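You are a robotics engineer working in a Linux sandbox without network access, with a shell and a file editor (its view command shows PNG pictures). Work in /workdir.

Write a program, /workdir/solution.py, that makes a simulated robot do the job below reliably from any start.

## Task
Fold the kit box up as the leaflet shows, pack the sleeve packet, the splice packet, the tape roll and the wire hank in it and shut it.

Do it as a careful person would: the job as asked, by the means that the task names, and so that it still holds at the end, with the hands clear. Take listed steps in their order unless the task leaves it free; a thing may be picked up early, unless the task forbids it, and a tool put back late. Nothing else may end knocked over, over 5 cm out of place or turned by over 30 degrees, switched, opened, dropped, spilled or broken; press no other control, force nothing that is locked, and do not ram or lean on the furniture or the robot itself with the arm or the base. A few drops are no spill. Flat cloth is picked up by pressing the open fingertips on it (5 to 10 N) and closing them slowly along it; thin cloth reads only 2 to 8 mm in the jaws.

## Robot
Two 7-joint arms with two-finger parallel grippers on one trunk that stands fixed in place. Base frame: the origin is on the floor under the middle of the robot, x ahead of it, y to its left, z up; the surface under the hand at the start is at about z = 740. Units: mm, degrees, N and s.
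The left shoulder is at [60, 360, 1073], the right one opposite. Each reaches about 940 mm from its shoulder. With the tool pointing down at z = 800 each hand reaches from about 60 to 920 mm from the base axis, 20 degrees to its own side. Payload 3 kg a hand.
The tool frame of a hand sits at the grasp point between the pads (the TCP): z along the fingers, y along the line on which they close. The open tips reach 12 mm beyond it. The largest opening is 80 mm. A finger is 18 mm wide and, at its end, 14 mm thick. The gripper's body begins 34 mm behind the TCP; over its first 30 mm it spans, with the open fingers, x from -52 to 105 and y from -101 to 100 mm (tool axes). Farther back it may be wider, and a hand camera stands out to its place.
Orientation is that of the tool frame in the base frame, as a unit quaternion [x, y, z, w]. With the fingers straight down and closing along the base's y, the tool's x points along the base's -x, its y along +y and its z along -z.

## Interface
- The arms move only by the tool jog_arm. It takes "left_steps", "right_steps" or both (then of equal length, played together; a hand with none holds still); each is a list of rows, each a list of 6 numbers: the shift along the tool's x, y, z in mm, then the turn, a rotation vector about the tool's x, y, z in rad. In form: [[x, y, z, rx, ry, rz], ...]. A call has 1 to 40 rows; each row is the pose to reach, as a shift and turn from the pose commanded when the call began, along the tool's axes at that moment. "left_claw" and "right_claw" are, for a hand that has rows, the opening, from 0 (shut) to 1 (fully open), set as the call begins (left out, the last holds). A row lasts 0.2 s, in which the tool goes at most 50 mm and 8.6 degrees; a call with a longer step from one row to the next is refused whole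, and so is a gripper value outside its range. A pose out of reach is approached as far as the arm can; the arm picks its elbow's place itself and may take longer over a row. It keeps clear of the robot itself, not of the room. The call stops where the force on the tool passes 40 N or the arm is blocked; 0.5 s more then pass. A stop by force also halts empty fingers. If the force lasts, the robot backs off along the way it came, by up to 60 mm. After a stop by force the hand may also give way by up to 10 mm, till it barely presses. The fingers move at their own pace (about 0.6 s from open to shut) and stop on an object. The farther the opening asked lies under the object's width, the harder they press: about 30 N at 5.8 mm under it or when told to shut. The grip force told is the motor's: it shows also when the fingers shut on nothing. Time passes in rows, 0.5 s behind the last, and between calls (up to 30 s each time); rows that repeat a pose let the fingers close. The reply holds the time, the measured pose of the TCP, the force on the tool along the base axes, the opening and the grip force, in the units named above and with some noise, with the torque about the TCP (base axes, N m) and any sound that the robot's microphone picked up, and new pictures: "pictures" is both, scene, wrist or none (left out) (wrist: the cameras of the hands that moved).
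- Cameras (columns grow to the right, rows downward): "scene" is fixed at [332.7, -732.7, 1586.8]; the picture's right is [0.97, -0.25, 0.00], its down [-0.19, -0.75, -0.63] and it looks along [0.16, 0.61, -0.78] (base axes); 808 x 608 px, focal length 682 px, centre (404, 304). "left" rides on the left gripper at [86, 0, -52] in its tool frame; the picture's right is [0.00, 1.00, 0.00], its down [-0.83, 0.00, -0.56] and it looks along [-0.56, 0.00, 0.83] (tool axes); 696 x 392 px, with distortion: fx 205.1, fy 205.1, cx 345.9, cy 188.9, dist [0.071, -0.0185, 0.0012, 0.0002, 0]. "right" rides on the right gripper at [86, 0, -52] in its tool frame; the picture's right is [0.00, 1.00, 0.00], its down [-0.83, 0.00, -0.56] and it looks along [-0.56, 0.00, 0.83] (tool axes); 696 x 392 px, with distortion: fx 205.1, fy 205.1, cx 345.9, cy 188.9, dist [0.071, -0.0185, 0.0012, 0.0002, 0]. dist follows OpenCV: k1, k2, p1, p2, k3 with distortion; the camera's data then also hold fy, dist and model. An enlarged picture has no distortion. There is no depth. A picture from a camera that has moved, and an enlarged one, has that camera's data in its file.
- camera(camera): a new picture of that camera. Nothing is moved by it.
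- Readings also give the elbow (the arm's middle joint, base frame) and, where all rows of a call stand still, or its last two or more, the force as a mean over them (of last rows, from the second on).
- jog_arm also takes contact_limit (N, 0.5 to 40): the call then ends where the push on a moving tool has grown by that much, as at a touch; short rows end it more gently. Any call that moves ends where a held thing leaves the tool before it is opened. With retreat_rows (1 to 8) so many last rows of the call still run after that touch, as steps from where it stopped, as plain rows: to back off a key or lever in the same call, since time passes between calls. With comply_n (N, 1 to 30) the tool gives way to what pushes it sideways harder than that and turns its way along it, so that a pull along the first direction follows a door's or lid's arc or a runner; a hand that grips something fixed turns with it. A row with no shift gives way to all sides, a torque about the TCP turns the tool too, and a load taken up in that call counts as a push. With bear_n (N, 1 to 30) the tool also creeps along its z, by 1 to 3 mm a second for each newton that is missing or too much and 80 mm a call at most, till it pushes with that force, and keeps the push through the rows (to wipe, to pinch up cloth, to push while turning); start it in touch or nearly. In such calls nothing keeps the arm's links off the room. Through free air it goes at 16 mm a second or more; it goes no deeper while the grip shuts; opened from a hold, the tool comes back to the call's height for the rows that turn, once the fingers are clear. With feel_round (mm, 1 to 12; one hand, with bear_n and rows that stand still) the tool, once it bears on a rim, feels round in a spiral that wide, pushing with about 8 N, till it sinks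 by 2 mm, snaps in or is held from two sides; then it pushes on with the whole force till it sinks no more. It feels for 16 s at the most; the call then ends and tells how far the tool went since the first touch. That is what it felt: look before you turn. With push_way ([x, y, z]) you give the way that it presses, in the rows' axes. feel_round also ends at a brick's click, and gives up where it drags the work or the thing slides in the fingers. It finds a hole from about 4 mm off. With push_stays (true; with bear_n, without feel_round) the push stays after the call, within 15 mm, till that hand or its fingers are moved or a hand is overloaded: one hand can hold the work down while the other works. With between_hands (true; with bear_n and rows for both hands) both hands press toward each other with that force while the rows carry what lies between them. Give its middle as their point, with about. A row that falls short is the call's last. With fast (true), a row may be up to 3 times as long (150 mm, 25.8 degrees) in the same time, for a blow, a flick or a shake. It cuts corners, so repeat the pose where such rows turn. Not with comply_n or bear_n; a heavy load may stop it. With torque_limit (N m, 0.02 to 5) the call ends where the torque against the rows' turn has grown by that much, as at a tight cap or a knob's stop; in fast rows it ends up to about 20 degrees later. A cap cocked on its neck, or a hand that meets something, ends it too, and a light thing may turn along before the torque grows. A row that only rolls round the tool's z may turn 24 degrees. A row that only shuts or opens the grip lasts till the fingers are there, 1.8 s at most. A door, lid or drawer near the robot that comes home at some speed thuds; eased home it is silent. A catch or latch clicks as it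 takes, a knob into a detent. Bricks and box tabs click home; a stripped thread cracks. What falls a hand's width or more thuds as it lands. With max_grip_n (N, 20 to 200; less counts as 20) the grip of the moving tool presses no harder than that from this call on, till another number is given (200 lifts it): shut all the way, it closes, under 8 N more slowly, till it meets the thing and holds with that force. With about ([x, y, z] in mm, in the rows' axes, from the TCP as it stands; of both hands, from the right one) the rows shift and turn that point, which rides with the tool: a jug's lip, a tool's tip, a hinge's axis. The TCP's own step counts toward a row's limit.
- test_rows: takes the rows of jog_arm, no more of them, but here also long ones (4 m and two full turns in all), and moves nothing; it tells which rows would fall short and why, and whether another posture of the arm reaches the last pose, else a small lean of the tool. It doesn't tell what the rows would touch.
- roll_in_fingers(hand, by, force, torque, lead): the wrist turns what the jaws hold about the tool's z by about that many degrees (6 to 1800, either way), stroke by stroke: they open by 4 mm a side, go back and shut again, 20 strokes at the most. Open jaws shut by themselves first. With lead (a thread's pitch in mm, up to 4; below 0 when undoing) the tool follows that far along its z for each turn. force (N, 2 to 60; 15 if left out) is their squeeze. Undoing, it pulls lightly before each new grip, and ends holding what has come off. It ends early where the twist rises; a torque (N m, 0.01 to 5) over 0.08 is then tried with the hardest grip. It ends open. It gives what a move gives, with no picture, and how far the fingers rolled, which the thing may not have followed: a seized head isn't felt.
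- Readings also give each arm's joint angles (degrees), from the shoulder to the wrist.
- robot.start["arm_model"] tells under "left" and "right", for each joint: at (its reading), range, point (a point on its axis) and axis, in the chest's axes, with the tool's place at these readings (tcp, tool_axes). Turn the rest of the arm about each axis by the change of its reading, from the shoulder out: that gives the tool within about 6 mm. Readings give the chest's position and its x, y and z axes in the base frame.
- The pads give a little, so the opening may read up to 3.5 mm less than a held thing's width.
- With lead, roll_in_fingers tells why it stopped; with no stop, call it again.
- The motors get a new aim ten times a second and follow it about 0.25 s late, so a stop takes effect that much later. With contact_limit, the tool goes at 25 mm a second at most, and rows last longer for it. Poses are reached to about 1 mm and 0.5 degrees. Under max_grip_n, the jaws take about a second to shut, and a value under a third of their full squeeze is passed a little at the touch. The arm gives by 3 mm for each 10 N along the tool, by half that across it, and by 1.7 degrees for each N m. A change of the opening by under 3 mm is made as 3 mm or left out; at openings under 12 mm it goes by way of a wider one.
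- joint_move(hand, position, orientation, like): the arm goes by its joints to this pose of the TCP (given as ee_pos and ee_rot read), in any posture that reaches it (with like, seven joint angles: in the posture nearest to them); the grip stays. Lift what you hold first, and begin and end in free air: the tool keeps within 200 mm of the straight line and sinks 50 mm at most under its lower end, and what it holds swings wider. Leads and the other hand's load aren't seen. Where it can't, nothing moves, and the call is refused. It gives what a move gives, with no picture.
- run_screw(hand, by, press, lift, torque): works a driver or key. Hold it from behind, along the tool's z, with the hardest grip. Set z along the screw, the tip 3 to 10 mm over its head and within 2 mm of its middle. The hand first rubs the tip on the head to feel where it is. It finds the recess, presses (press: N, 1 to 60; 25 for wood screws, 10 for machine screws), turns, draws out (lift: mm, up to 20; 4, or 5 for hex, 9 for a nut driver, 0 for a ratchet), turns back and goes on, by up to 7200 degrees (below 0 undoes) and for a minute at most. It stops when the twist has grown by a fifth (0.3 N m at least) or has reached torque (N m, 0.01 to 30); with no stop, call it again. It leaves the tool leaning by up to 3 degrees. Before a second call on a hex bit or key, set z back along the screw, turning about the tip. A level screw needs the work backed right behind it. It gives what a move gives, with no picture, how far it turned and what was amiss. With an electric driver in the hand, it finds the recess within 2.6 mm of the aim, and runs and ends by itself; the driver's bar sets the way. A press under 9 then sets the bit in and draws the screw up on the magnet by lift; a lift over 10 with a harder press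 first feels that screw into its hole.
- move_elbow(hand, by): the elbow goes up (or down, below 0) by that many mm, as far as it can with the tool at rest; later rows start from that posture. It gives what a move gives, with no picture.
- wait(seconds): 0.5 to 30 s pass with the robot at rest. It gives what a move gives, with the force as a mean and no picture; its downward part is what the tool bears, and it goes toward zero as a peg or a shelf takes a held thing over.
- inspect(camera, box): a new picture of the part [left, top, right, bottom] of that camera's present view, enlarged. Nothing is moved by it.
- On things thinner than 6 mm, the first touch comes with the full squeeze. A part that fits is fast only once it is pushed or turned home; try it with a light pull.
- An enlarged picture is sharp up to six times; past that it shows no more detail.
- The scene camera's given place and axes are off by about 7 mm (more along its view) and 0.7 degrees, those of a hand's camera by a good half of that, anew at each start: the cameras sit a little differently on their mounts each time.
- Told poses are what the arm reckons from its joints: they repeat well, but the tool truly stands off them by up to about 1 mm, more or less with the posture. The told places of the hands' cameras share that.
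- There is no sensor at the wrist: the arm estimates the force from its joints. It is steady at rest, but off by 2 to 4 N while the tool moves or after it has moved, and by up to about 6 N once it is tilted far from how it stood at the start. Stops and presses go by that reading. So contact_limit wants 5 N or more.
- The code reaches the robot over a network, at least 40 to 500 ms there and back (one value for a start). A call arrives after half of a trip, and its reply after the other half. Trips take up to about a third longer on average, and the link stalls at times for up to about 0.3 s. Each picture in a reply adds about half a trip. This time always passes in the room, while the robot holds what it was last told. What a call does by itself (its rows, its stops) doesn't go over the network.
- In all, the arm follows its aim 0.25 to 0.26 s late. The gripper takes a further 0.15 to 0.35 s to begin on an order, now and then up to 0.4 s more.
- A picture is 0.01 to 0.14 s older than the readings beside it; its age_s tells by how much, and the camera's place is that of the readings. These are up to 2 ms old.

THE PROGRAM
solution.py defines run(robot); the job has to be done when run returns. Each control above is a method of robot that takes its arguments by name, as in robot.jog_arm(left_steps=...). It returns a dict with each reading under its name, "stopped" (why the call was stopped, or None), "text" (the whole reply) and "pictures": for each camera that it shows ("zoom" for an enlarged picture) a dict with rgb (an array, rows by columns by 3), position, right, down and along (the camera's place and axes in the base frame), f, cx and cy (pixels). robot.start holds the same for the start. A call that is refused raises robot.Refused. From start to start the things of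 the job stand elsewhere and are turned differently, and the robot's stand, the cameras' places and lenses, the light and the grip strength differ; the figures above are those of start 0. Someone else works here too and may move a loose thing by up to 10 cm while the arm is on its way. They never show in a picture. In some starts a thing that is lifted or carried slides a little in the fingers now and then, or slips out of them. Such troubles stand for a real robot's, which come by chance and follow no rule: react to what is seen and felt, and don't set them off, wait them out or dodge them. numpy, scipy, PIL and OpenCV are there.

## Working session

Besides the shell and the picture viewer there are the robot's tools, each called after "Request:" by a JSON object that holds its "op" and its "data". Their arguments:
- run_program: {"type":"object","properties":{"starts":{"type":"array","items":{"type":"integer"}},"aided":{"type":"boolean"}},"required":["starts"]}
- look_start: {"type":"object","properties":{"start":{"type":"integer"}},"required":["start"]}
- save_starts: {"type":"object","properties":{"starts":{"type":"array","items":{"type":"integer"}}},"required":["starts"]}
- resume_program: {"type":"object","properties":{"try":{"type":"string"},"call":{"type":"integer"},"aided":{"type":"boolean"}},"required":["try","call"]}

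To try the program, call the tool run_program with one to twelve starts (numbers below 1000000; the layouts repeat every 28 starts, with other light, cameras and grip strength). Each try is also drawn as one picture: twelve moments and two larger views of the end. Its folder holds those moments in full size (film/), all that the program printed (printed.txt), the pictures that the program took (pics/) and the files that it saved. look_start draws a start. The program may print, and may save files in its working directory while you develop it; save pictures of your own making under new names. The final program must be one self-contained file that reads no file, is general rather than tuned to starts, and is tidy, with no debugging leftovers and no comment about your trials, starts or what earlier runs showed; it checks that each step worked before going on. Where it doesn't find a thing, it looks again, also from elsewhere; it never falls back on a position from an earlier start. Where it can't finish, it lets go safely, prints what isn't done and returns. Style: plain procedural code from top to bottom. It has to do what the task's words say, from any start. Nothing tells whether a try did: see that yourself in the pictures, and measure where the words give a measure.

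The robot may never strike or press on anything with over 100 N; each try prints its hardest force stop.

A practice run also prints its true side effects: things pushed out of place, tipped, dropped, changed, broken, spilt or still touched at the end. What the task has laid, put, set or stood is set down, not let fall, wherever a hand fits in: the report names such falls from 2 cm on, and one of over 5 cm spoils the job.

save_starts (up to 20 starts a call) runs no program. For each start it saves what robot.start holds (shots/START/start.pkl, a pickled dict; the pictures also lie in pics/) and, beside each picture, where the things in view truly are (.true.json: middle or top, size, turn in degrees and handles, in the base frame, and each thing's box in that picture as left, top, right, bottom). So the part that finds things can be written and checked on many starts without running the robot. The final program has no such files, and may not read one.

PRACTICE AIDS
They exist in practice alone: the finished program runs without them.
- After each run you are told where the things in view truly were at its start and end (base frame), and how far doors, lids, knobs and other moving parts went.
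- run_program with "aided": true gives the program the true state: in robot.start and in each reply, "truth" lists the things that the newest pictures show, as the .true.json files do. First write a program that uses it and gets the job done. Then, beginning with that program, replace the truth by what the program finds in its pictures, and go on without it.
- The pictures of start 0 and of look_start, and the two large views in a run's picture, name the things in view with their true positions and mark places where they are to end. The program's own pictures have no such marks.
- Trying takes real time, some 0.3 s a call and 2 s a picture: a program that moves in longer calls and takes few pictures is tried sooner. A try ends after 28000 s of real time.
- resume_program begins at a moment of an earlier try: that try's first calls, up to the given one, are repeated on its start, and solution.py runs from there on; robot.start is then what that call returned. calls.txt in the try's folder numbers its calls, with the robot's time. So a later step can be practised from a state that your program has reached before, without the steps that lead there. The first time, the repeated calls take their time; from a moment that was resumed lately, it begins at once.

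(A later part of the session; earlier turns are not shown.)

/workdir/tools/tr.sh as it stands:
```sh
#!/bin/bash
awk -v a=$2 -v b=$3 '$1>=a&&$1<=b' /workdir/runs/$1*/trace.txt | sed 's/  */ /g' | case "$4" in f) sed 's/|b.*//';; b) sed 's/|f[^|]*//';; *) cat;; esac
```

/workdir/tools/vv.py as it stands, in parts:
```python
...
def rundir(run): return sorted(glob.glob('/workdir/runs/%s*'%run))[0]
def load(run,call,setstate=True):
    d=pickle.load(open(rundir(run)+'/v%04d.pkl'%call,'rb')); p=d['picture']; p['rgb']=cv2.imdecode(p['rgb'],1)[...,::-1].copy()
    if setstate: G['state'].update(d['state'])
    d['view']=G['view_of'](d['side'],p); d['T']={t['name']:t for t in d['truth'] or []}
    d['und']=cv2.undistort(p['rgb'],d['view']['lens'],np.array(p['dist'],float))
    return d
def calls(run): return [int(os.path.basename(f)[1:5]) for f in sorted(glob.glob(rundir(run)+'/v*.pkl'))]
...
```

```bash
cd /workdir; cp -r src src_086; for d in runs/086_*; do echo -n "${d: -3}: "; grep off_centre $d/log.txt | awk '{printf "%s@%s=%s ", $5,$1,$7}'; echo " | fails: $(grep -c FAIL $d/log.txt) aside: $(grep -c put_aside $d/log.txt) carry: $(grep -c carry_blank $d/log.txt)"; done; grep -h FAIL runs/086_*/log.txt | cut -c1-150; grep -h FAIL runs/083_start2{08,11,13,15,16,17,18,20}/log.txt | cut -c1-150
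```

```text
209: tape@444=3 splice@465=1 sleeve@486=0 wire@507=-7  | fails: 0 aside: 3 carry: 1
224: tape@418=3 splice@449=0 sleeve@470=0 wire@491=-2  | fails: 0 aside: 2 carry: 1
225: tape@414=3 splice@434=6 sleeve@455=4 wire@476=-12  | fails: 0 aside: 1 carry: 1
226: tape@424=4 splice@445=4 sleeve@466=0 wire@485=-9  | fails: 0 aside: 2 carry: 1
227: tape@431=2 splice@469=2 sleeve@490=1 wire@520=-8  | fails: 0 aside: 3 carry: 1
242: tape@439=4 splice@457=-1 sleeve@477=2 wire@497=-12  | fails: 0 aside: 2 carry: 1
247: tape@469=1 splice@490=4 sleeve@511=1 wire@532=-4  | fails: 0 aside: 3 carry: 1
249: tape@426=2 splice@446=0 sleeve@465=1 wire@484=-9  | fails: 0 aside: 2 carry: 1
 86  165   FAIL lever -1 0 RuntimeError('the edge slipped off the finger') Ls=3 d[0 1 -0] tilt3 |f [-126.0 -8.7 5.3] F[-4 -1 24] w0.0 |b [59.9 39.1 12
```

```bash
cd /workdir/tools && cat > lf2.py <<'E'
from vv import *
r=sys.argv[1]; last=None
for c in calls(r):
    d=pickle.load(open(rundir(r)+'/v%04d.pkl'%c,'rb'))
    names=[x['name'] for x in d['truth'] or []]
    for x in d['truth'] or []:
        if 'leaf' in x['name']:
            cur=(x['centre'],x['yaw'])
            if cur!=last: print(c,cur)
            last=cur
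E
python lf2.py 086_start209; grep -v "find_thing\|choose" ../runs/086_start209/log.txt | head -14 | cut -c1-140; bash tr.sh 086_start209 55 62 | cut -c1-150
```

```text
  6    6 survey [396 87 -27] edge 250.0 ends [-525 725] leaf [675 25 13] d[3 -8 0]
 14   25 pick tape roll  d[3 -8 0]
 16   31   STOP row 7 (left hand): changed by as much as was asked;
 17   33 put_aside left tape roll [464 -80 0]  d[3 -8 0]
 30   58 pick splice packet  d[5 -9 1]
 32   64   STOP row 7 (right hand): changed by as much as was asked
 33   67 put_aside right splice packet [464 -80 0]  d[5 -9 1]
 46   90 pick sleeve packet  d[5 -9 1]
 48   96   STOP row 7 (right hand): changed by as much as was asked
 49   99 put_aside right sleeve packet [464 -80 0]  d[5 -9 1]
 61  127 carry_blank [464 -80 0]  d[9 0 0]
 73  142 calibrate [472.8, -79.6, 0.4] [-6.2, 1.3, -2.5, -0.2, -0.3, -0.2, -0.1] [-3.1, 3.0, 5.0, -0.1, -0.1, -0.2, -0.3] n840 d[0 -0 -0]
 73  142 lay_out  d[0 -0 -0]
 92  182 lever -1 0  Ls=7 Rs=1 d[0 1 1]
55 111 carry_blank d[5 -8 1] |f [0.0 -233.7 49.7] F[0 -1 -1] w79.5 |b [0.2 399.8 49.4] F[0 -2 -2] w79.9
56 113 carry_blank d[5 -8 1] |f [0.3 -234.8 7.2] F[-1 -2 -1] w79.5 |b [-0.2 400.0 6.5] F[0 -1 -1] w79.9
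57 115 carry_blank d[5 -8 1] |f [-0.5 -230.9 0.7] F[-3 -1 -2] w79.5 |b [0.3 396.3 0.8] F[-2 0 0] w79.9
58 116 carry_blank d[7 -4 1] |f [-0.9 -219.9 0.7] F[-2 -12 3] w79.5 |b [0.2 385.6 1.5] F[-1 7 -2] w79.9
59 118 carry_blank F=1 d[7 -4 1] |f [-0.9 -219.9 3.0] F[-2 -9 -3] w79.5 |b [0.2 385.5 4.9] F[1 8 -1] w79.9
60 124 carry_blank d[9 0 0] |f [0.3 -219.1 2.9] F[-3 -11 -2] w79.5 |b [0.3 386.4 3.4] F[0 10 0] w79.9
61 127 carry_blank d[9 0 0] |f [0.5 -233.6 49.3] F[-2 1 -2] w79.5 |b [-0.2 399.1 49.3] F[0 -1 -2] w79.9
62 130 look_around d[9 0 0] |f [-58.8 -148.7 299.5] F[-1 0 -3] w79.5 |b [-61.1 309.3 299.8] F[-2 0 -2] w79.9
```

```bash
cd /workdir && ls && wc -l src/*.py && cat tools/build.py && grep -n "off_centre" -r src
```

```text
dev
pics
runs
shots
solution.py
src
src_052
src_067
src_071
src_076
src_082
src_085
src_086
start0
tools
view
  221 src/00_base.py
  399 src/10_see.py
  494 src/20_look.py
  283 src/30_tray.py
  179 src/40_lid.py
   63 src/50_pack.py
   97 src/60_shut.py
   20 src/90_run.py
 1756 total
"""build.py final | build.py dev [TO] | build.py resume RUN CKPT [TO] [code]"""
import sys,glob,base64,zlib,os
src=''.join(open(f).read() for f in sorted(glob.glob('/workdir/src/*.py'))); a=sys.argv[1:]
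if a[0]!='final':
    fr,to,st,call,code='lay_out','shut_lid','',0,''
    if a[0]=='resume':
        d=glob.glob('/workdir/runs/%s*'%a[1])[0]; f=sorted(glob.glob(d+('/c%04d_*.pkl'%int(a[2]) if a[2].isdigit() else '/c[0-9]*_%s.pkl'%a[2])))[-1 if a[2].isdigit() else 0]; call=int(os.path.basename(f)[1:5]); fr=os.path.basename(f)[6:-4]
        st=base64.b64encode(zlib.compress(open(f,'rb').read())).decode(); print('resume',os.path.basename(d),call); a=a[2:]
        if len(a)>2: code=a[2]
    elif len(a)>2: code=a[2]
    if len(a)>1: to=a[1]
    src+='\n_FROM,_TO,_STATE,_CALL,_CODE=%r\n'%((fr,to,st,call,code),)+open('/workdir/dev/hook.py').read()
open('/workdir/solution.py','w').write(src); compile(src,'s','exec')
src/50_pack.py:23:def off_centre(side, name):
src/50_pack.py:37:    if square and abs(off_centre(side, name)) < THINGS[name]['slack'] * max(1, again) ** 2:
```

```bash
cd /workdir && cat src/50_pack.py
```

```text
# ---------------------------------------------------------------- packing

def in_tray(name):
    if name not in state['things']:
        return False
    x, y, _ = state['things'][name]
    return bool(abs(local(np.array([x, y, TABLE]), state['model']['place'])).max() < 85)


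def colour_at(view, name, points):
    """Which of the points show a thing's colour. Over the tray nothing but the wire is green."""
    return sample(view[THINGS[name]['colour'].replace('wire', 'table')], project(view, points)[0])


def shows_in_tray(views, name):
    origin, axes = box_frame()
    points = np.mgrid[-76:77:4, -76:85:4, 20:21].T[0] @ axes.T + origin
    return any(colour_at(view, name, points).sum() > 50 for view in views)


def off_centre(side, name):
    """How far the held thing sits along the pads from their middle, told by where its end shows."""
    check_load(side, name)
    place, turn = aim(side)
    shows = colour_at(snapshot(side), name, np.mgrid[0:100, -12:13, 18:19].T[0] @ turn.T + place).mean(0) > 0.3
    return np.flatnonzero(shows).max(initial=0) - THINGS[name]['length'] / 2


def pack_thing(name, again):
    """Set a thing on its spot in the tray, or down on the table for a better grip."""
    side, square = pick(name)
    pose = at((*THINGS[name]['spot'], 12.5), DOWN)
    if square:
        travel(side, raised(pose, 62), 80, mm=30)
    if square and abs(off_centre(side, name)) < THINGS[name]['slack'] * max(1, again) ** 2:
        set_down(side, name, pose)
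        release(side)
        state['things'][name] = np.r_[pose[0][:2], state['model']['place'][2]]
    else:
        put_aside(side, name, state['model']['place'])
    stand_by(side)


def pack():
    tried = []
    for _ in range(16):
        views = look()
        unseen = [name for name in THINGS if not shows_in_tray(views, name)]
        for name in unseen:
            find_thing(views, name)
        todo = [name for name in unseen if not in_tray(name)]
        if not todo:
            return
        for side in SIDES:
            stand_by(side)
        if not attempt(pack_thing, todo[0], tried.count(todo[0])):
            state['things'].pop(todo[0], None)
            for side in SIDES:
                stand_by(side)
        tried.append(todo[0])
    raise RuntimeError('the ' + ' and the '.join(todo) + ' could not be packed')
```

```bash
cd /workdir && cat src/00_base.py src/10_see.py
```

```text
"""Fold the kit box as the leaflet shows, pack the four things in it and shut it.

Most poses are given in the box frame: the origin lies on the table under the middle of the box's
floor, X points away from the robot, Y toward the lid and Z up. Where the lid lies to the robot's
right, that frame is a mirror image and the two hands swap their parts. Units: mm, degrees, N, s.
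"""
import contextlib
import itertools
import re

import cv2
import numpy as np
from scipy.optimize import least_squares
from scipy.spatial.transform import Rotation

TABLE = 740.0
TABLE_LENGTH = 1250
SIDES = ('left', 'right')
OUTWARD = {'left': 1, 'right': -1}
FRONT, BACK = 'front', 'back'            # the hand at the front wall and the hand at the lid
END = {FRONT: -1, BACK: 1}
NEAR, FAR = -1, 1
DOWN = np.diag([-1.0, 1.0, -1.0])        # fingers down, closing along y
AXES = dict(zip('xyz', np.eye(3)))
TIP = (0, 0, 12)
FINGER = 14.5
LEAST_REACH, MOST_REACH = 213, 703       # from the shoulder to the wrist

state = {}


# ---------------------------------------------------------------- frames and poses

def rot(axis, degrees):
    return cv2.Rodrigues(AXES[axis] * np.radians(float(degrees)))[0]


def cos_sin(degrees):
    return np.cos(np.radians(degrees)), np.sin(np.radians(degrees))


def wrap(degrees, period=360):
    return (degrees + period / 2) % period - period / 2


def yaw_of(turn):
    return np.degrees(np.arctan2(-turn[0, 1], turn[1, 1]))


def side_of(hand):
    if hand in SIDES:
        return hand
    return 'left' if END[hand] * state['mirror'] > 0 else 'right'


def box_frame():
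    x, y, yaw = state['model']['place']
    return np.array([x, y, TABLE]), rot('z', yaw) * [1, state['mirror'], 1]


def at(point, turn, offset=TIP):
    """The TCP's pose that puts a point of the tool on a point of the box frame."""
    origin, axes = box_frame()
    return origin + axes @ (np.array(point, float) - turn @ offset), axes @ turn * [1, state['mirror'], 1]


def across(hand, lean=0):
    """Fingers closing along X, the camera toward the hand's own end, leaning that way."""
    return rot('x', -END[hand] * lean) @ rot('z', -END[hand] * 90) @ DOWN


def along(lean=0):
    """Fingers closing along Y, the hand leaning toward the lid's end."""
    return rot('x', -lean) @ DOWN


def raised(pose, by):
    return pose[0] + [0, 0, by], pose[1]


# ---------------------------------------------------------------- moving and feeling

def reading(hand, name):
    return np.array(state['reply'][f'{side_of(hand)}_{name}'], float)


def aim(hand):
    return state['aim'][side_of(hand)]


def sync(*hands):
    """Go on from where the hands are measured to be, which takes out the arms' standing error."""
    for hand in hands:
        state['aim'][side_of(hand)] = reading(hand, 'ee_pos'), Rotation.from_quat(reading(hand, 'ee_rot')).as_matrix()


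def force(hand):
    return box_frame()[1].T @ reading(hand, 'wrist_force')


def where(hand, offset=TIP):
    """Where a point of the tool is measured to be, in the box frame."""
    origin, axes = box_frame()
    turn = Rotation.from_quat(reading(hand, 'ee_rot')).as_matrix() * [1, state['mirror'], 1]
    return axes.T @ (reading(hand, 'ee_pos') + turn @ offset - origin)


def row(start, pose):
    return np.r_[start[1].T @ (pose[0] - start[0]), Rotation.from_matrix(start[1].T @ pose[1]).as_rotvec()]


def wrist_from_shoulder(side, pose):
    out = pose[0] - 210 * pose[1][:, 2] - [60, 360 * OUTWARD[side], 1073]
    flat = out - pose[1][:, 2] * (out @ pose[1][:, 2])
    return out - 88 * flat / np.linalg.norm(flat)


def off_shoulder(side, pose):
    """The pose itself, or one farther out where the elbow cannot fold far enough for it."""
    x, y, z = wrist_from_shoulder(side, pose)
    short = np.sqrt(max(LEAST_REACH ** 2 - z ** 2, 0)) / np.hypot(x, y) - 1
    return pose[0] + max(short, 0) * np.array([x, y, 0]), pose[1]


def in_rows(paths, mm, deg):
    """Cut the hands' paths into equally many short steps."""
    poses = {side: [aim(side)] for side in paths}
    for i in range(max(map(len, paths.values()))):
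        legs = {side: row(poses[side][-1], path[min(i, len(path) - 1)]) for side, path in paths.items()}
        need = max(max(np.linalg.norm(leg[:3]) / mm, np.degrees(np.linalg.norm(leg[3:])) / deg) for leg in legs.values())
        count = max(1, int(np.ceil(need - 1e-6)))
        for side, leg in legs.items():
            place, turn = poses[side][-1]
            for share in np.arange(1, count + 1) / count:
                poses[side].append((place + turn @ leg[:3] * share, turn @ Rotation.from_rotvec(leg[3:] * share).as_matrix()))
    return {side: [off_shoulder(side, pose) for pose in path[1:]] for side, path in poses.items()}


def move(paths, mm=40, deg=8, jaws=None, **options):
    """Take the hands through their poses. Tells whether a touch that was asked for ended the move."""
    todo = in_rows({side_of(hand): path for hand, path in paths.items()}, mm, deg)
    options.update({side_of(hand) + '_claw': float(width) / 80 for hand, width in (jaws or {}).items()})
    harmless = ['left the tool'] + [side + ' hand' for side in SIDES if side not in todo]
    stops = 0
    while any(todo.values()):
        steps = {side + '_steps': [row(aim(side), pose).tolist() for pose in path[:40]] for side, path in todo.items()}
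        reply = state['reply'] = state['robot'].jog_arm(**steps, **options)
        state['clicks'] += ' '.join(re.findall(r'heard:.*', reply['text'])).count('click')
        stopped = reply['stopped']
        if stopped:
            done = int((re.findall(r'row (\d+)', stopped) or [40])[0])
            rest = {side: todo[side][min(done, len(todo[side])) - 1:] if side in todo else [aim(side)] for side in SIDES}
            sync(*SIDES)
            stops += 1
            if stops < 4 and any(words in stopped for words in harmless):
                # A stop slackens both arms, so one that holds the box down leans on it again.
                todo = in_rows(rest, mm, deg)
                continue
            if 'contact_limit' in options:
                return True
            raise RuntimeError('a move was stopped: ' + stopped)
        for side, path in todo.items():
            state['aim'][side] = last = path[:40][-1]
            if any(key.startswith(side) and 'out of reach' in key for key in reply):
                sync(side)
                if np.linalg.norm(aim(side)[0] - last[0]) > 20:
                    raise RuntimeError(f'the {side} arm does not reach its pose')
        todo = {side: path[40:] for side, path in todo.items()}
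        if any(todo.values()):
            todo = in_rows(todo, mm, deg)
    return False


def still(hand, rows=2):
    return [aim(hand)] * rows


def lift(*hands, by=80, mm=40):
    move({hand: [raised(aim(hand), by)] for hand in hands}, mm=mm)


def wait(seconds):
    state['reply'] = state['robot'].wait(seconds=seconds)


def press(hand, x, y, turn, newtons, top=3):
    """Set the fingertips on the card and lean on it."""
    z = top + 9 * abs(turn[2, 0])
    sync(hand)
    move({hand: [at((x, y, z + 3.5), turn)] * 2}, mm=15)
    sync(hand)
    zero = force(hand)[2]
    z -= 0.2 * newtons
    for _ in range(5):
        move({hand: [at((x, y, z), turn)]}, mm=1)
        missing = newtons - (force(hand)[2] - zero)
        if missing < 2.5:
            return
        z -= min(4, 0.35 * missing)
    raise RuntimeError('the fingers found nothing to hold down')


def hold_down(hand, x, y, newtons, lean=14, jaws=80, top=3):
    move({hand: [at((x, y, top + 67), across(hand, lean))]}, jaws={hand: jaws})
    press(hand, x, y, across(hand, lean), newtons, top)


def ease_off(hand):
    lift(hand, by=15, mm=5)
    lift(hand)


def pinch(hand, least, most, newtons=200):
    """Shut the jaws and make sure that they hold something of the right thickness."""
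    move({hand: still(hand, 1)}, jaws={hand: 0}, max_grip_n=newtons)
    check_hold(hand, least, most)


def check_hold(hand, least, most):
    if not least < reading(hand, 'gripper_width') < most:
        raise RuntimeError(f'the {side_of(hand)} jaws do not hold what they should')


# ---------------------------------------------------------------- pictures

def view_of(side, picture):
    """A hand camera's picture without distortion, sorted into colours."""
    lens = np.array([[picture['f'], 0, picture['cx']], [0, picture.get('fy', picture['f']), picture['cy']], [0, 0, 1.0]])
    view = dict(side=side, picture=picture, lens=lens, position=np.array(picture['position'], float),
                axes=np.array([picture['right'], picture['down'], picture['along']], float).T)
    rgb = cv2.undistort(picture['rgb'].astype(np.float32), lens, np.array(picture.get('dist', np.zeros(5)), float))
    red, green, blue = cv2.split(cv2.GaussianBlur(rgb, (0, 0), 0.7) + 8)
    cast = state['cast'][side]
    a, b = np.log(red / green) - cast[0], np.log(blue / green) - cast[1]
    # Bright card drives the red channel to its limit; what is cut off there is told by the blue.
    a = np.where(red > 252, np.maximum(a, np.clip(-0.7 * b, 0, 0.2)), a)
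    from_edge = on_table(view, np.argwhere(green)[:, ::-1], 0)[:, 0].reshape(green.shape) - state['edge']
    white = (abs(a) < 0.1) & (abs(b) < 0.12) & (a - b < 0.15) & (green > 85) | (green > 240) & (blue > 240)
    table = (a < -0.07) & (b < 0.03) & (green > 9) & (green < 255) | white & (abs(from_edge) < 18)
    _, labels, stats, _ = cv2.connectedComponentsWithStats(table.astype(np.uint8))
    return dict(view, hue=np.dstack([a, b]), warm=rgb[..., 0] * np.exp(-cast[0]) - rgb[..., 1], light=green, vivid=-a - b,
                from_edge=from_edge, white=white, table=table, bare=table & (stats[labels, cv2.CC_STAT_AREA] > 2000),
                card=(a > 0.05) & (b < -0.07) & (a + b > -0.4) & (a + b < 0.2) & (red > 35) & ~white,
                red=(a > 0.3) & (a + b > 0.25) & (red > 45),
                yellow=(a > -0.08) & (a + b < -0.5) & (red > 45),
                blue=(b > 0.2) & (b - a > 0.5) & (blue > 40))


def balance(view):
    """Learn a camera's colour cast from the card, which is the warmest large thing before the robot."""
    pixels, _ = project(view, np.array([[(x, y, TABLE) for x in range(380, 760, 10) for y in range(-350, 350, 10)]]))
    hues = sample(view['hue'], pixels)[sample(view['light'], pixels) > 20]
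    warmth = hues @ [1, -1]
    a, b = np.median(hues[warmth >= np.percentile(warmth, 80)], 0)
    blue = (b + 0.24) / 2
    state['cast'][view['side']] += [a + 0.7 * (b - blue), blue]


def snapshot(hand):
    side = side_of(hand)
    return view_of(side, state['robot'].camera(camera=side)['pictures'][side])


def camera_of(view):
    """The camera's place and axes, corrected for how it sits on its mount."""
    mount = state['model'][view['side']]
    return view['position'] + view['axes'] @ mount[:3], view['axes'] @ cv2.Rodrigues(np.radians(mount[3:6]))[0]


def project(view, points):
    """Pixels of points of the base frame, and which of them lie before the camera."""
    position, axes = camera_of(view)
    local = (points - position) @ axes
    return (local / np.maximum(local[..., 2:], 15) @ view['lens'].T)[..., :2], local[..., 2] > 15


def on_table(view, pixels, height):
    position, axes = camera_of(view)
    rays = np.c_[pixels, np.ones(len(pixels))] @ np.linalg.inv(view['lens']).T @ axes.T
    return position + rays * (TABLE + height - position[2]) / np.minimum(rays[:, 2:], -0.01)


def sample(image, pixels):
    return cv2.remap(image.astype(np.float32), pixels.astype(np.float32), None, cv2.INTER_LINEAR)


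def grown(mask, size):
    return cv2.dilate(mask.astype(np.uint8), np.ones((size, size))) > 0


# ---------------------------------------------------------------- the box as a model

def both_sides(*corners):
    return list(corners) + [(-x, y) for x, y in reversed(corners)]


def panel(parent, hinge, axis, sense, corners):
    """A convex piece of the flat blank, with points and directions along its rim."""
    corners = np.c_[corners, np.zeros(len(corners))]
    rim, ways = [], []
    for start, end in zip(corners, np.roll(corners, -1, 0)):
        length = np.linalg.norm(end - start)
        count = int(length // 7)
        rim += [start + (end - start) * (i + 0.5) / count for i in range(count)]
        ways += [(end - start) / length] * count
    return dict(parent=parent, hinge=np.array([*hinge, 1.5]), axis=axis, sense=sense,
                corners=corners, rim=np.array(rim), ways=np.array(ways))


def blank_panels():
    panels = {
        'floor': panel(None, (0, 0), 'x', 0, both_sides((91.5, -96.6), (91.5, 96.6))),
        'front wall': panel('floor', (0, -96.6), 'x', -1, both_sides((93, -149.6), (93, -96.6))),
        'wall top': panel('front wall', (0, -149.6), 'x', -1, both_sides((90, -156.3), (90, -149.6))),
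        'inner wall': panel('wall top', (0, -156.3), 'x', -1, both_sides((86.5, -208.5), (89.4, -156.3))),
        'back wall': panel('floor', (0, 96.6), 'x', 1, both_sides((91.5, 96.6), (91.5, 149.5))),
        'lid': panel('back wall', (0, 149.5), 'x', 1, both_sides((87, 149.5), (87, 332.6))),
        'flap': panel('lid', (0, 332.6), 'x', 1, both_sides((82, 332.6), (70, 377)))}
    for s in (NEAR, FAR):
        outward = np.array([s, 1])
        wing = [(87, 156), (104, 162), (117, 177), (127, 195), (132, 207), (132, 307.5), (87, 326)]
        panels['wing', s] = panel('lid', (s * 87, 0), 'y', -s, outward * wing)
        panels['tab', s] = panel('inner wall', (0, 0), 'x', 0, outward * [(31, -208), (33, -211.5), (67, -211.5), (69, -208)])
        panels['side', s] = panel('floor', (s * 91.5, 0), 'y', -s, outward * [(91.5, -93.2), (145, -93.2), (145, 93.2), (91.5, 93.2)])
        for e in END.values():
            ear = np.array([s, e]) * [(94.5, 93.2), (143.2, 93.2), (143.2, 134), (128, 153.2), (94.5, 153.2)]
            panels['ear', s, e] = panel(('side', s), (0, e * 93.2), 'x', e, ear)
    return panels


PANELS = blank_panels()


def fold(name):
    return state['model'][name][0]


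def expect(folds):
    state['model'].update({name: np.array(degrees, float, ndmin=1) for name, degrees in folds.items()})


def panel_frames():
    """For each panel, the shift and turn that take it from the flat blank into the base frame."""
    frames = {None: box_frame()}
    for name, part in PANELS.items():
        shift, turn = frames[part['parent']]
        bend = rot(part['axis'], part['sense'] * fold(name))
        frames[name] = shift + turn @ (part['hinge'] - bend @ part['hinge']), turn @ bend
    return frames


def shadow(view, frames):
    """The pixels that the model covers."""
    covered = np.zeros(view['warm'].shape, np.uint8)
    for name, part in PANELS.items():
        shift, turn = frames[name]
        points = np.r_[part['corners'], part['rim']]
        pixels, ahead = project(view, np.r_[points, points + [0, 0, 3]] @ turn.T + shift)
        if ahead.any():
            cv2.fillConvexPoly(covered, cv2.convexHull(np.round(pixels[ahead] * 8).astype(np.int32)), 1, shift=3)
    return covered


def overlap(views):
    """How many pixels under the model show card, and how many show the bare table."""
    frames = panel_frames()
    masks = [shadow(view, frames) > 0 for view in views]
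    return [sum(np.count_nonzero(view[colour] & mask) for view, mask in zip(views, masks)) for colour in ('card', 'bare')]


def match_outline(view, reach):
    """Points of the model's outline, each with the pixel close by at which card gives way to table."""
    frames = panel_frames()
    covered = shadow(view, frames)
    found = []
    for index, (name, part) in enumerate(PANELS.items()):
        shift, turn = frames[name]
        rim = part['rim']
        middle = np.broadcast_to(part['corners'].mean(0), rim.shape)
        (under, over, further, inside), ahead = project(view, np.array([rim, rim + [0, 0, 3], rim + part['ways'], middle]) @ turn.T + shift)
        normal = (further - under)[:, ::-1] * [1, -1]
        normal *= np.sign((normal * (under - inside)).sum(1, keepdims=True)) / (np.linalg.norm(normal, axis=1, keepdims=True) + 1e-9)
        upper = (normal * (over - under)).sum(1, keepdims=True) > 0
        found.append(np.c_[np.full(len(rim), index), rim + upper * [0, 0, 3], np.where(upper, over, under), normal][ahead.all(0)])
    found = np.vstack(found + [np.zeros(8)])
    found = found[sample(covered, found[:, None, 4:6] + np.array([[2.0], [4.0]]) * found[:, None, 6:]).max(1) < 0.5]
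    if not len(found):
        return found
    offsets = np.arange(-reach - 2.5, reach + 2.6, 0.5)
    lines = found[:, None, 4:6] + offsets[:, None] * found[:, None, 6:]
    warm = sample(view['warm'], lines)
    step = (sample(view['card'], lines)[:, :-10] > 0.5) * (sample(view['table'], lines)[:, 10:] > 0.5) * (warm[:, 3:-7] - warm[:, 7:-3])
    best = step.argmax(1)
    ramp = np.take_along_axis(warm, best[:, None] + np.arange(11), 1)
    share = (ramp - ramp[:, -1:]) / np.maximum(ramp[:, :1] - ramp[:, -1:], 1)
    found[:, 4:6] += (offsets[best] + 0.5 * share.sum(1) - 0.25)[:, None] * found[:, 6:]
    return found[step.max(1) > 4]


def fit_box(views, free, reaches=(12, 6, 3, 3)):
    """Fit the free parts of the model (each with its likely error) to the outline in the views.

    Gives the number of outline points that agree with the result."""
    model = state['model']
    start = np.concatenate([model[name] for name in free])
    spread = np.concatenate([np.broadcast_to(free[name], model[name].shape) for name in free]).astype(float)
    cuts = np.cumsum([len(model[name]) for name in free])[:-1]

    def misfit(change, matches):
        model.update(zip(free, np.split(start + change * spread, cuts)))
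        frames = panel_frames()
        shifts, turns = (np.array([frames[name][i] for name in PANELS]) for i in (0, 1))
        errors = [0.5 * change]
        for view, found in zip(views, matches):
            part = found[:, 0].astype(int)
            pixels = project(view, np.einsum('nij,nj->ni', turns[part], found[:, 1:4]) + shifts[part])[0]
            errors.append(((pixels - found[:, 4:6]) * found[:, 6:]).sum(1) + model[view['side']][6])
        return np.concatenate(errors)

    change = np.zeros(len(start))
    for reach in reaches:
        matches = [match_outline(view, reach) for view in views]
        change = least_squares(misfit, change, args=(matches,), bounds=(-3, 3), loss='cauchy', f_scale=reach / 4, max_nfev=12).x
        errors = misfit(change, matches)[len(start):]
    return int((abs(errors) < 1).sum())


def contrast(views, name):
    """How much darker an upright panel is just inside its rim than just outside."""
    part = PANELS[name]
    shift, turn = panel_frames()[name]
    inward = (part['corners'].mean(0) - part['rim']) / 10
    points = (np.array([part['rim'] - inward, part['rim'] + inward]) + [0, 0, 1.5]) @ turn.T + shift
    return sum(np.subtract(*np.log1p(sample(view['light'], project(view, points)[0]))).clip(-0.5, 0.5).sum() for view in views)


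def scan(choices, score):
    """Of all combinations of the given values, keep the one for which the model scores best."""
    combinations = [dict(zip(choices, values)) for values in itertools.product(*choices.values())]
    scores = []
    for combination in combinations:
        expect(combination)
        scores.append(score())
    expect(combinations[int(np.argmax(scores))])


# ---------------------------------------------------------------- the table from above

CELL = 5.0
PLAN = np.stack(np.meshgrid(np.arange(100, 1150, CELL), np.arange(-850, 850, CELL), indexing='ij'), -1)


def from_above(views, colour):
    """For each spot of the table, the share of the views that show this colour there."""
    points = np.dstack([PLAN, np.full(PLAN.shape[:2], TABLE)])
    votes, voters = 0, 0.02
    for view in views:
        pixels, ahead = project(view, points)
        rays = view['position'] - points
        weight = ahead * (rays[..., 2] / np.linalg.norm(rays, axis=2)) ** 2
        votes += weight * sample(view[colour], pixels)
        voters += weight * sample(view['table'] | view['card'] | view['white'] | view['blue'], pixels)
    return (votes / voters).astype(np.float32)


def stencil(polygons, turn, size):
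    image = np.zeros((2 * size + 1, 2 * size + 1), np.float32)
    for corners in polygons:
        cells = (np.array(corners)[:, :2] @ turn[:2, :2].T / CELL + size)[:, ::-1]
        cv2.fillConvexPoly(image, np.round(cells * 8).astype(np.int32), 1, shift=3)
    return image


def best_spot(evidence, pattern, allowed=True):
    scores = allowed * cv2.filter2D(evidence, -1, pattern, borderType=cv2.BORDER_CONSTANT) / abs(pattern).sum()
    cell = np.unravel_index(scores.argmax(), scores.shape)
    return float(scores[cell]), *PLAN[cell]


def find_blank(views):
    """Search the whole table for the flat blank."""
    evidence = from_above(views, 'card') - from_above(views, 'table')
    spots = []
    for yaw in range(-90, 270, 4):
        shape = stencil([part['corners'] for part in PANELS.values()], rot('z', yaw), 84)
        spots.append((*best_spot(evidence, 2 * shape - cv2.dilate(shape, np.ones((9, 9)))), yaw))
    score, x, y, yaw = max(spots)
    state['mirror'] = 1 if yaw < 90 else -1
    state['model']['place'] = np.array([x, y, wrap(yaw, 180)])
    return score > 0.5 and fit_box(views, {'place': (20, 20, 5)}, (12, 8, 8)) > 30


def find_leaflet(views):
    """The middle and the turn of the line on which the leaflet stands."""
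    x, y, _ = np.moveaxis(local(np.dstack([PLAN, np.full(PLAN.shape[:2], TABLE)]), state['model']['place']), 2, 0)
    blank = (abs(x) < 155) & (abs(y - 85 * state['mirror']) < 305)
    evidence = from_above(views, 'white') - from_above(views, 'table') + np.where(blank, -1, 1) * from_above(views, 'card')
    on_top = (abs(PLAN[..., 0] - state['edge'] - 400) < 200) & (abs(PLAN[..., 1] - np.mean(state['ends'])) < TABLE_LENGTH / 2 - 200)
    spots = []
    for yaw in range(-40, 41):
        sheet = stencil([[(3, -207), (18, -207), (18, 207), (3, 207)]], rot('z', yaw), 56)
        around = stencil([[(-18, -245), (18, -245), (18, 245), (-18, 245)]], rot('z', yaw), 56)
        spots.append((*best_spot(evidence, 2 * sheet - around, on_top), yaw))
    score, *state['leaflet'] = max(spots)
    return score > 0.45


def find_edge(views):
    """Where the bright strip on the table's near edge lies, and where it ends."""
    white = from_above(views, 'white')
    ridge = (white - np.maximum(np.roll(white, 5, 0), np.roll(white, -5, 0))) * (PLAN[..., 0] < state['model']['place'][0] - 40)
    scores = ridge[:, abs(PLAN[0, :, 1]) < 500].mean(1)
    best = scores.argmax()
    if scores[best] < 0.12:
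        return False
    ys = PLAN[0, ridge[max(best - 2, 0):best + 3].max(0) > 0.1, 1]
    ys = max((ys[(ys >= y) & (ys <= y + TABLE_LENGTH)] for y in ys), key=len)
    state.update(edge=PLAN[best, 0, 0], ends=(ys.min(), ys.max()))
    return True


def find_bin(views):
    """For each spot of the table, how far off the nearest blue thing other than the splice packet is."""
    blue = from_above(views, 'blue') > 0.3
    packet = state['things'].get('splice packet')
    if packet is not None:
        blue &= np.linalg.norm(PLAN - packet[:2], axis=2) > 75
    blue = cv2.morphologyEx(blue.astype(np.uint8), cv2.MORPH_OPEN, np.ones((19, 19) if packet is None else (9, 9)))
    state['bin'] = np.minimum(cv2.distanceTransform(1 - blue, cv2.DIST_L2, 5), 200) * CELL


# ---------------------------------------------------------------- the things to pack

def solid(length, width, low, high, rounded=False):
    if rounded:
        turns = np.radians(np.arange(7.5, 360, 15))
        plan = np.c_[np.sign(np.cos(turns)) * (length - width) + width * np.cos(turns), width * np.sin(turns)] / 2
    else:
        plan = np.array(both_sides((length, -width), (length, width))) / 2
    return np.array([(x, y, z) for x, y in plan for z in (low, high)])


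# In the order of packing. Each lies lengthwise along X at its spot, give or take its slack,
# which leaves room for the fingers and for the lid's wings.
THINGS = {
    'tape roll': dict(colour='red', length=54, width=54, spot=(49, 14), slack=8, shape=solid(54, 54, 0, 19, True)),
    'splice packet': dict(colour='blue', length=70, width=48, spot=(-42, 14), slack=7, shape=solid(70, 48, 0, 21)),
    'sleeve packet': dict(colour='yellow', length=100, width=40, spot=(10, -37), slack=18, shape=solid(100, 40, 0, 20)),
    'wire hank': dict(colour='wire', length=108, width=40, spot=(10, 67), slack=18,
                      shape=np.r_[solid(103, 31, 4, 16, True), solid(22, 40, 2, 19)])}
BEARINGS = np.array(cos_sin(np.arange(0, 360, 15)))


def patches(view, colour):
    """The outlines of the patches of one colour that lie on the table or on the card."""
    if colour == 'wire':
        # The wire is a stronger green than the table and has a white band, unlike the floor and the table's edge.
        green = view['table'] & (view['from_edge'] > 3)
        excess = green * (view['vivid'] - np.percentile(np.r_[view['vivid'][green], 0], 40))
        seen = excess > 0.38
        white = view['white'] & (view['from_edge'] > 14) & grown(seen, 41)
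        band = white & ~view['table']
        masks = [seen | white, (excess > 0.7) | band | seen & grown(band, 13)]
    else:
        # A highlight bleaches the colour, so its pale shades, and whatever is neither table nor box, are tried as well.
        seen = view[colour]
        other = ~view['table'] & (view['light'] > 70) & ~grown(shadow(view, panel_frames()), 9)
        pale = view['hue'] @ dict(red=(1, 0.3), yellow=(0.5, -1), blue=(-0.5, 1))[colour] > 0.17
        masks = [seen, seen | other & pale, seen | other & (pale | (view['light'] > 250)), seen | other]
    for mask in masks:
        _, labels, stats, _ = cv2.connectedComponentsWithStats(grown(mask, 4).astype(np.uint8))
        for label in np.flatnonzero(stats[1:, cv2.CC_STAT_AREA] > 120) + 1:
            patch = labels == label
            banded = colour != 'wire' or 0.04 < view['white'][patch].mean() < 0.6
            if banded and seen[patch].mean() > 0.03 and (view['table'] | view['card'])[grown(patch, 15) & ~patch].mean() > 0.3:
                yield cv2.convexHull(np.argwhere(patch & mask)[:, ::-1].astype(np.float32))[:, 0]


def sightings(view, name):
    """Each place (x, y, turn) where the thing's shape fits a patch of its colour, after the misfit in mm."""
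    thing = THINGS[name]
    shapes = [thing['shape']]
    if name in state['fallen']:
        # It may have landed on its narrow side.
        shapes.append(thing['shape'][:, [0, 2, 1]] + [0, -10, thing['width'] / 2])
    for outline in patches(view, thing['colour']):
        (x, y), (length, width), yaw = cv2.minAreaRect(on_table(view, outline, 12)[:, :2].astype(np.float32))
        if not (state['edge'] - 20 < x < state['edge'] + 650 and abs(y) < 800 and 0.6 < max(length, width) / thing['length'] < 2):
            continue

        def misfit(guess, shape):
            # The last unknown is how far the camera sits off along its view.
            middle = [guess[0], guess[1], TABLE + ground(guess)] + guess[3] * view['axes'][:, 2]
            pixels = project(view, shape @ rot('z', guess[2]).T + middle)[0]
            return np.r_[(pixels @ BEARINGS).max(0) - (outline @ BEARINGS).max(0), 0.7 * guess[3]]

        fits = [least_squares(misfit, [x, y, start, 0], args=(shape,), max_nfev=20) for start in (yaw, yaw + 90) for shape in shapes]
        fit = min(fits, key=lambda fit: fit.cost)
        distance = np.linalg.norm(view['position'] - [x, y, TABLE])
        error = np.sqrt(np.mean(fit.fun ** 2)) * distance / view['lens'][0, 0]
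        if error < 3 + distance / 200:
            yield error + distance / 150, fit.x[:3]


def find_thing(views, name):
    found = [sighting for view in views for sighting in sightings(view, name)]
    if found:
        state['things'][name] = min(found, key=lambda sighting: sighting[0])[1]
    return bool(found)


def local(points, place):
    """Points of the base frame as seen from a place (x, y, turn) on the table."""
    return (points - [place[0], place[1], TABLE]) @ rot('z', place[2])


def ground(place):
    """The height of what a thing at this place lies on: the table or the card."""
    x, y, _ = local(np.array([place[0], place[1], TABLE]), state['model']['place'])
    return 3 if abs(x) < 92 and -97 < y * state['mirror'] < 333 else 0
```

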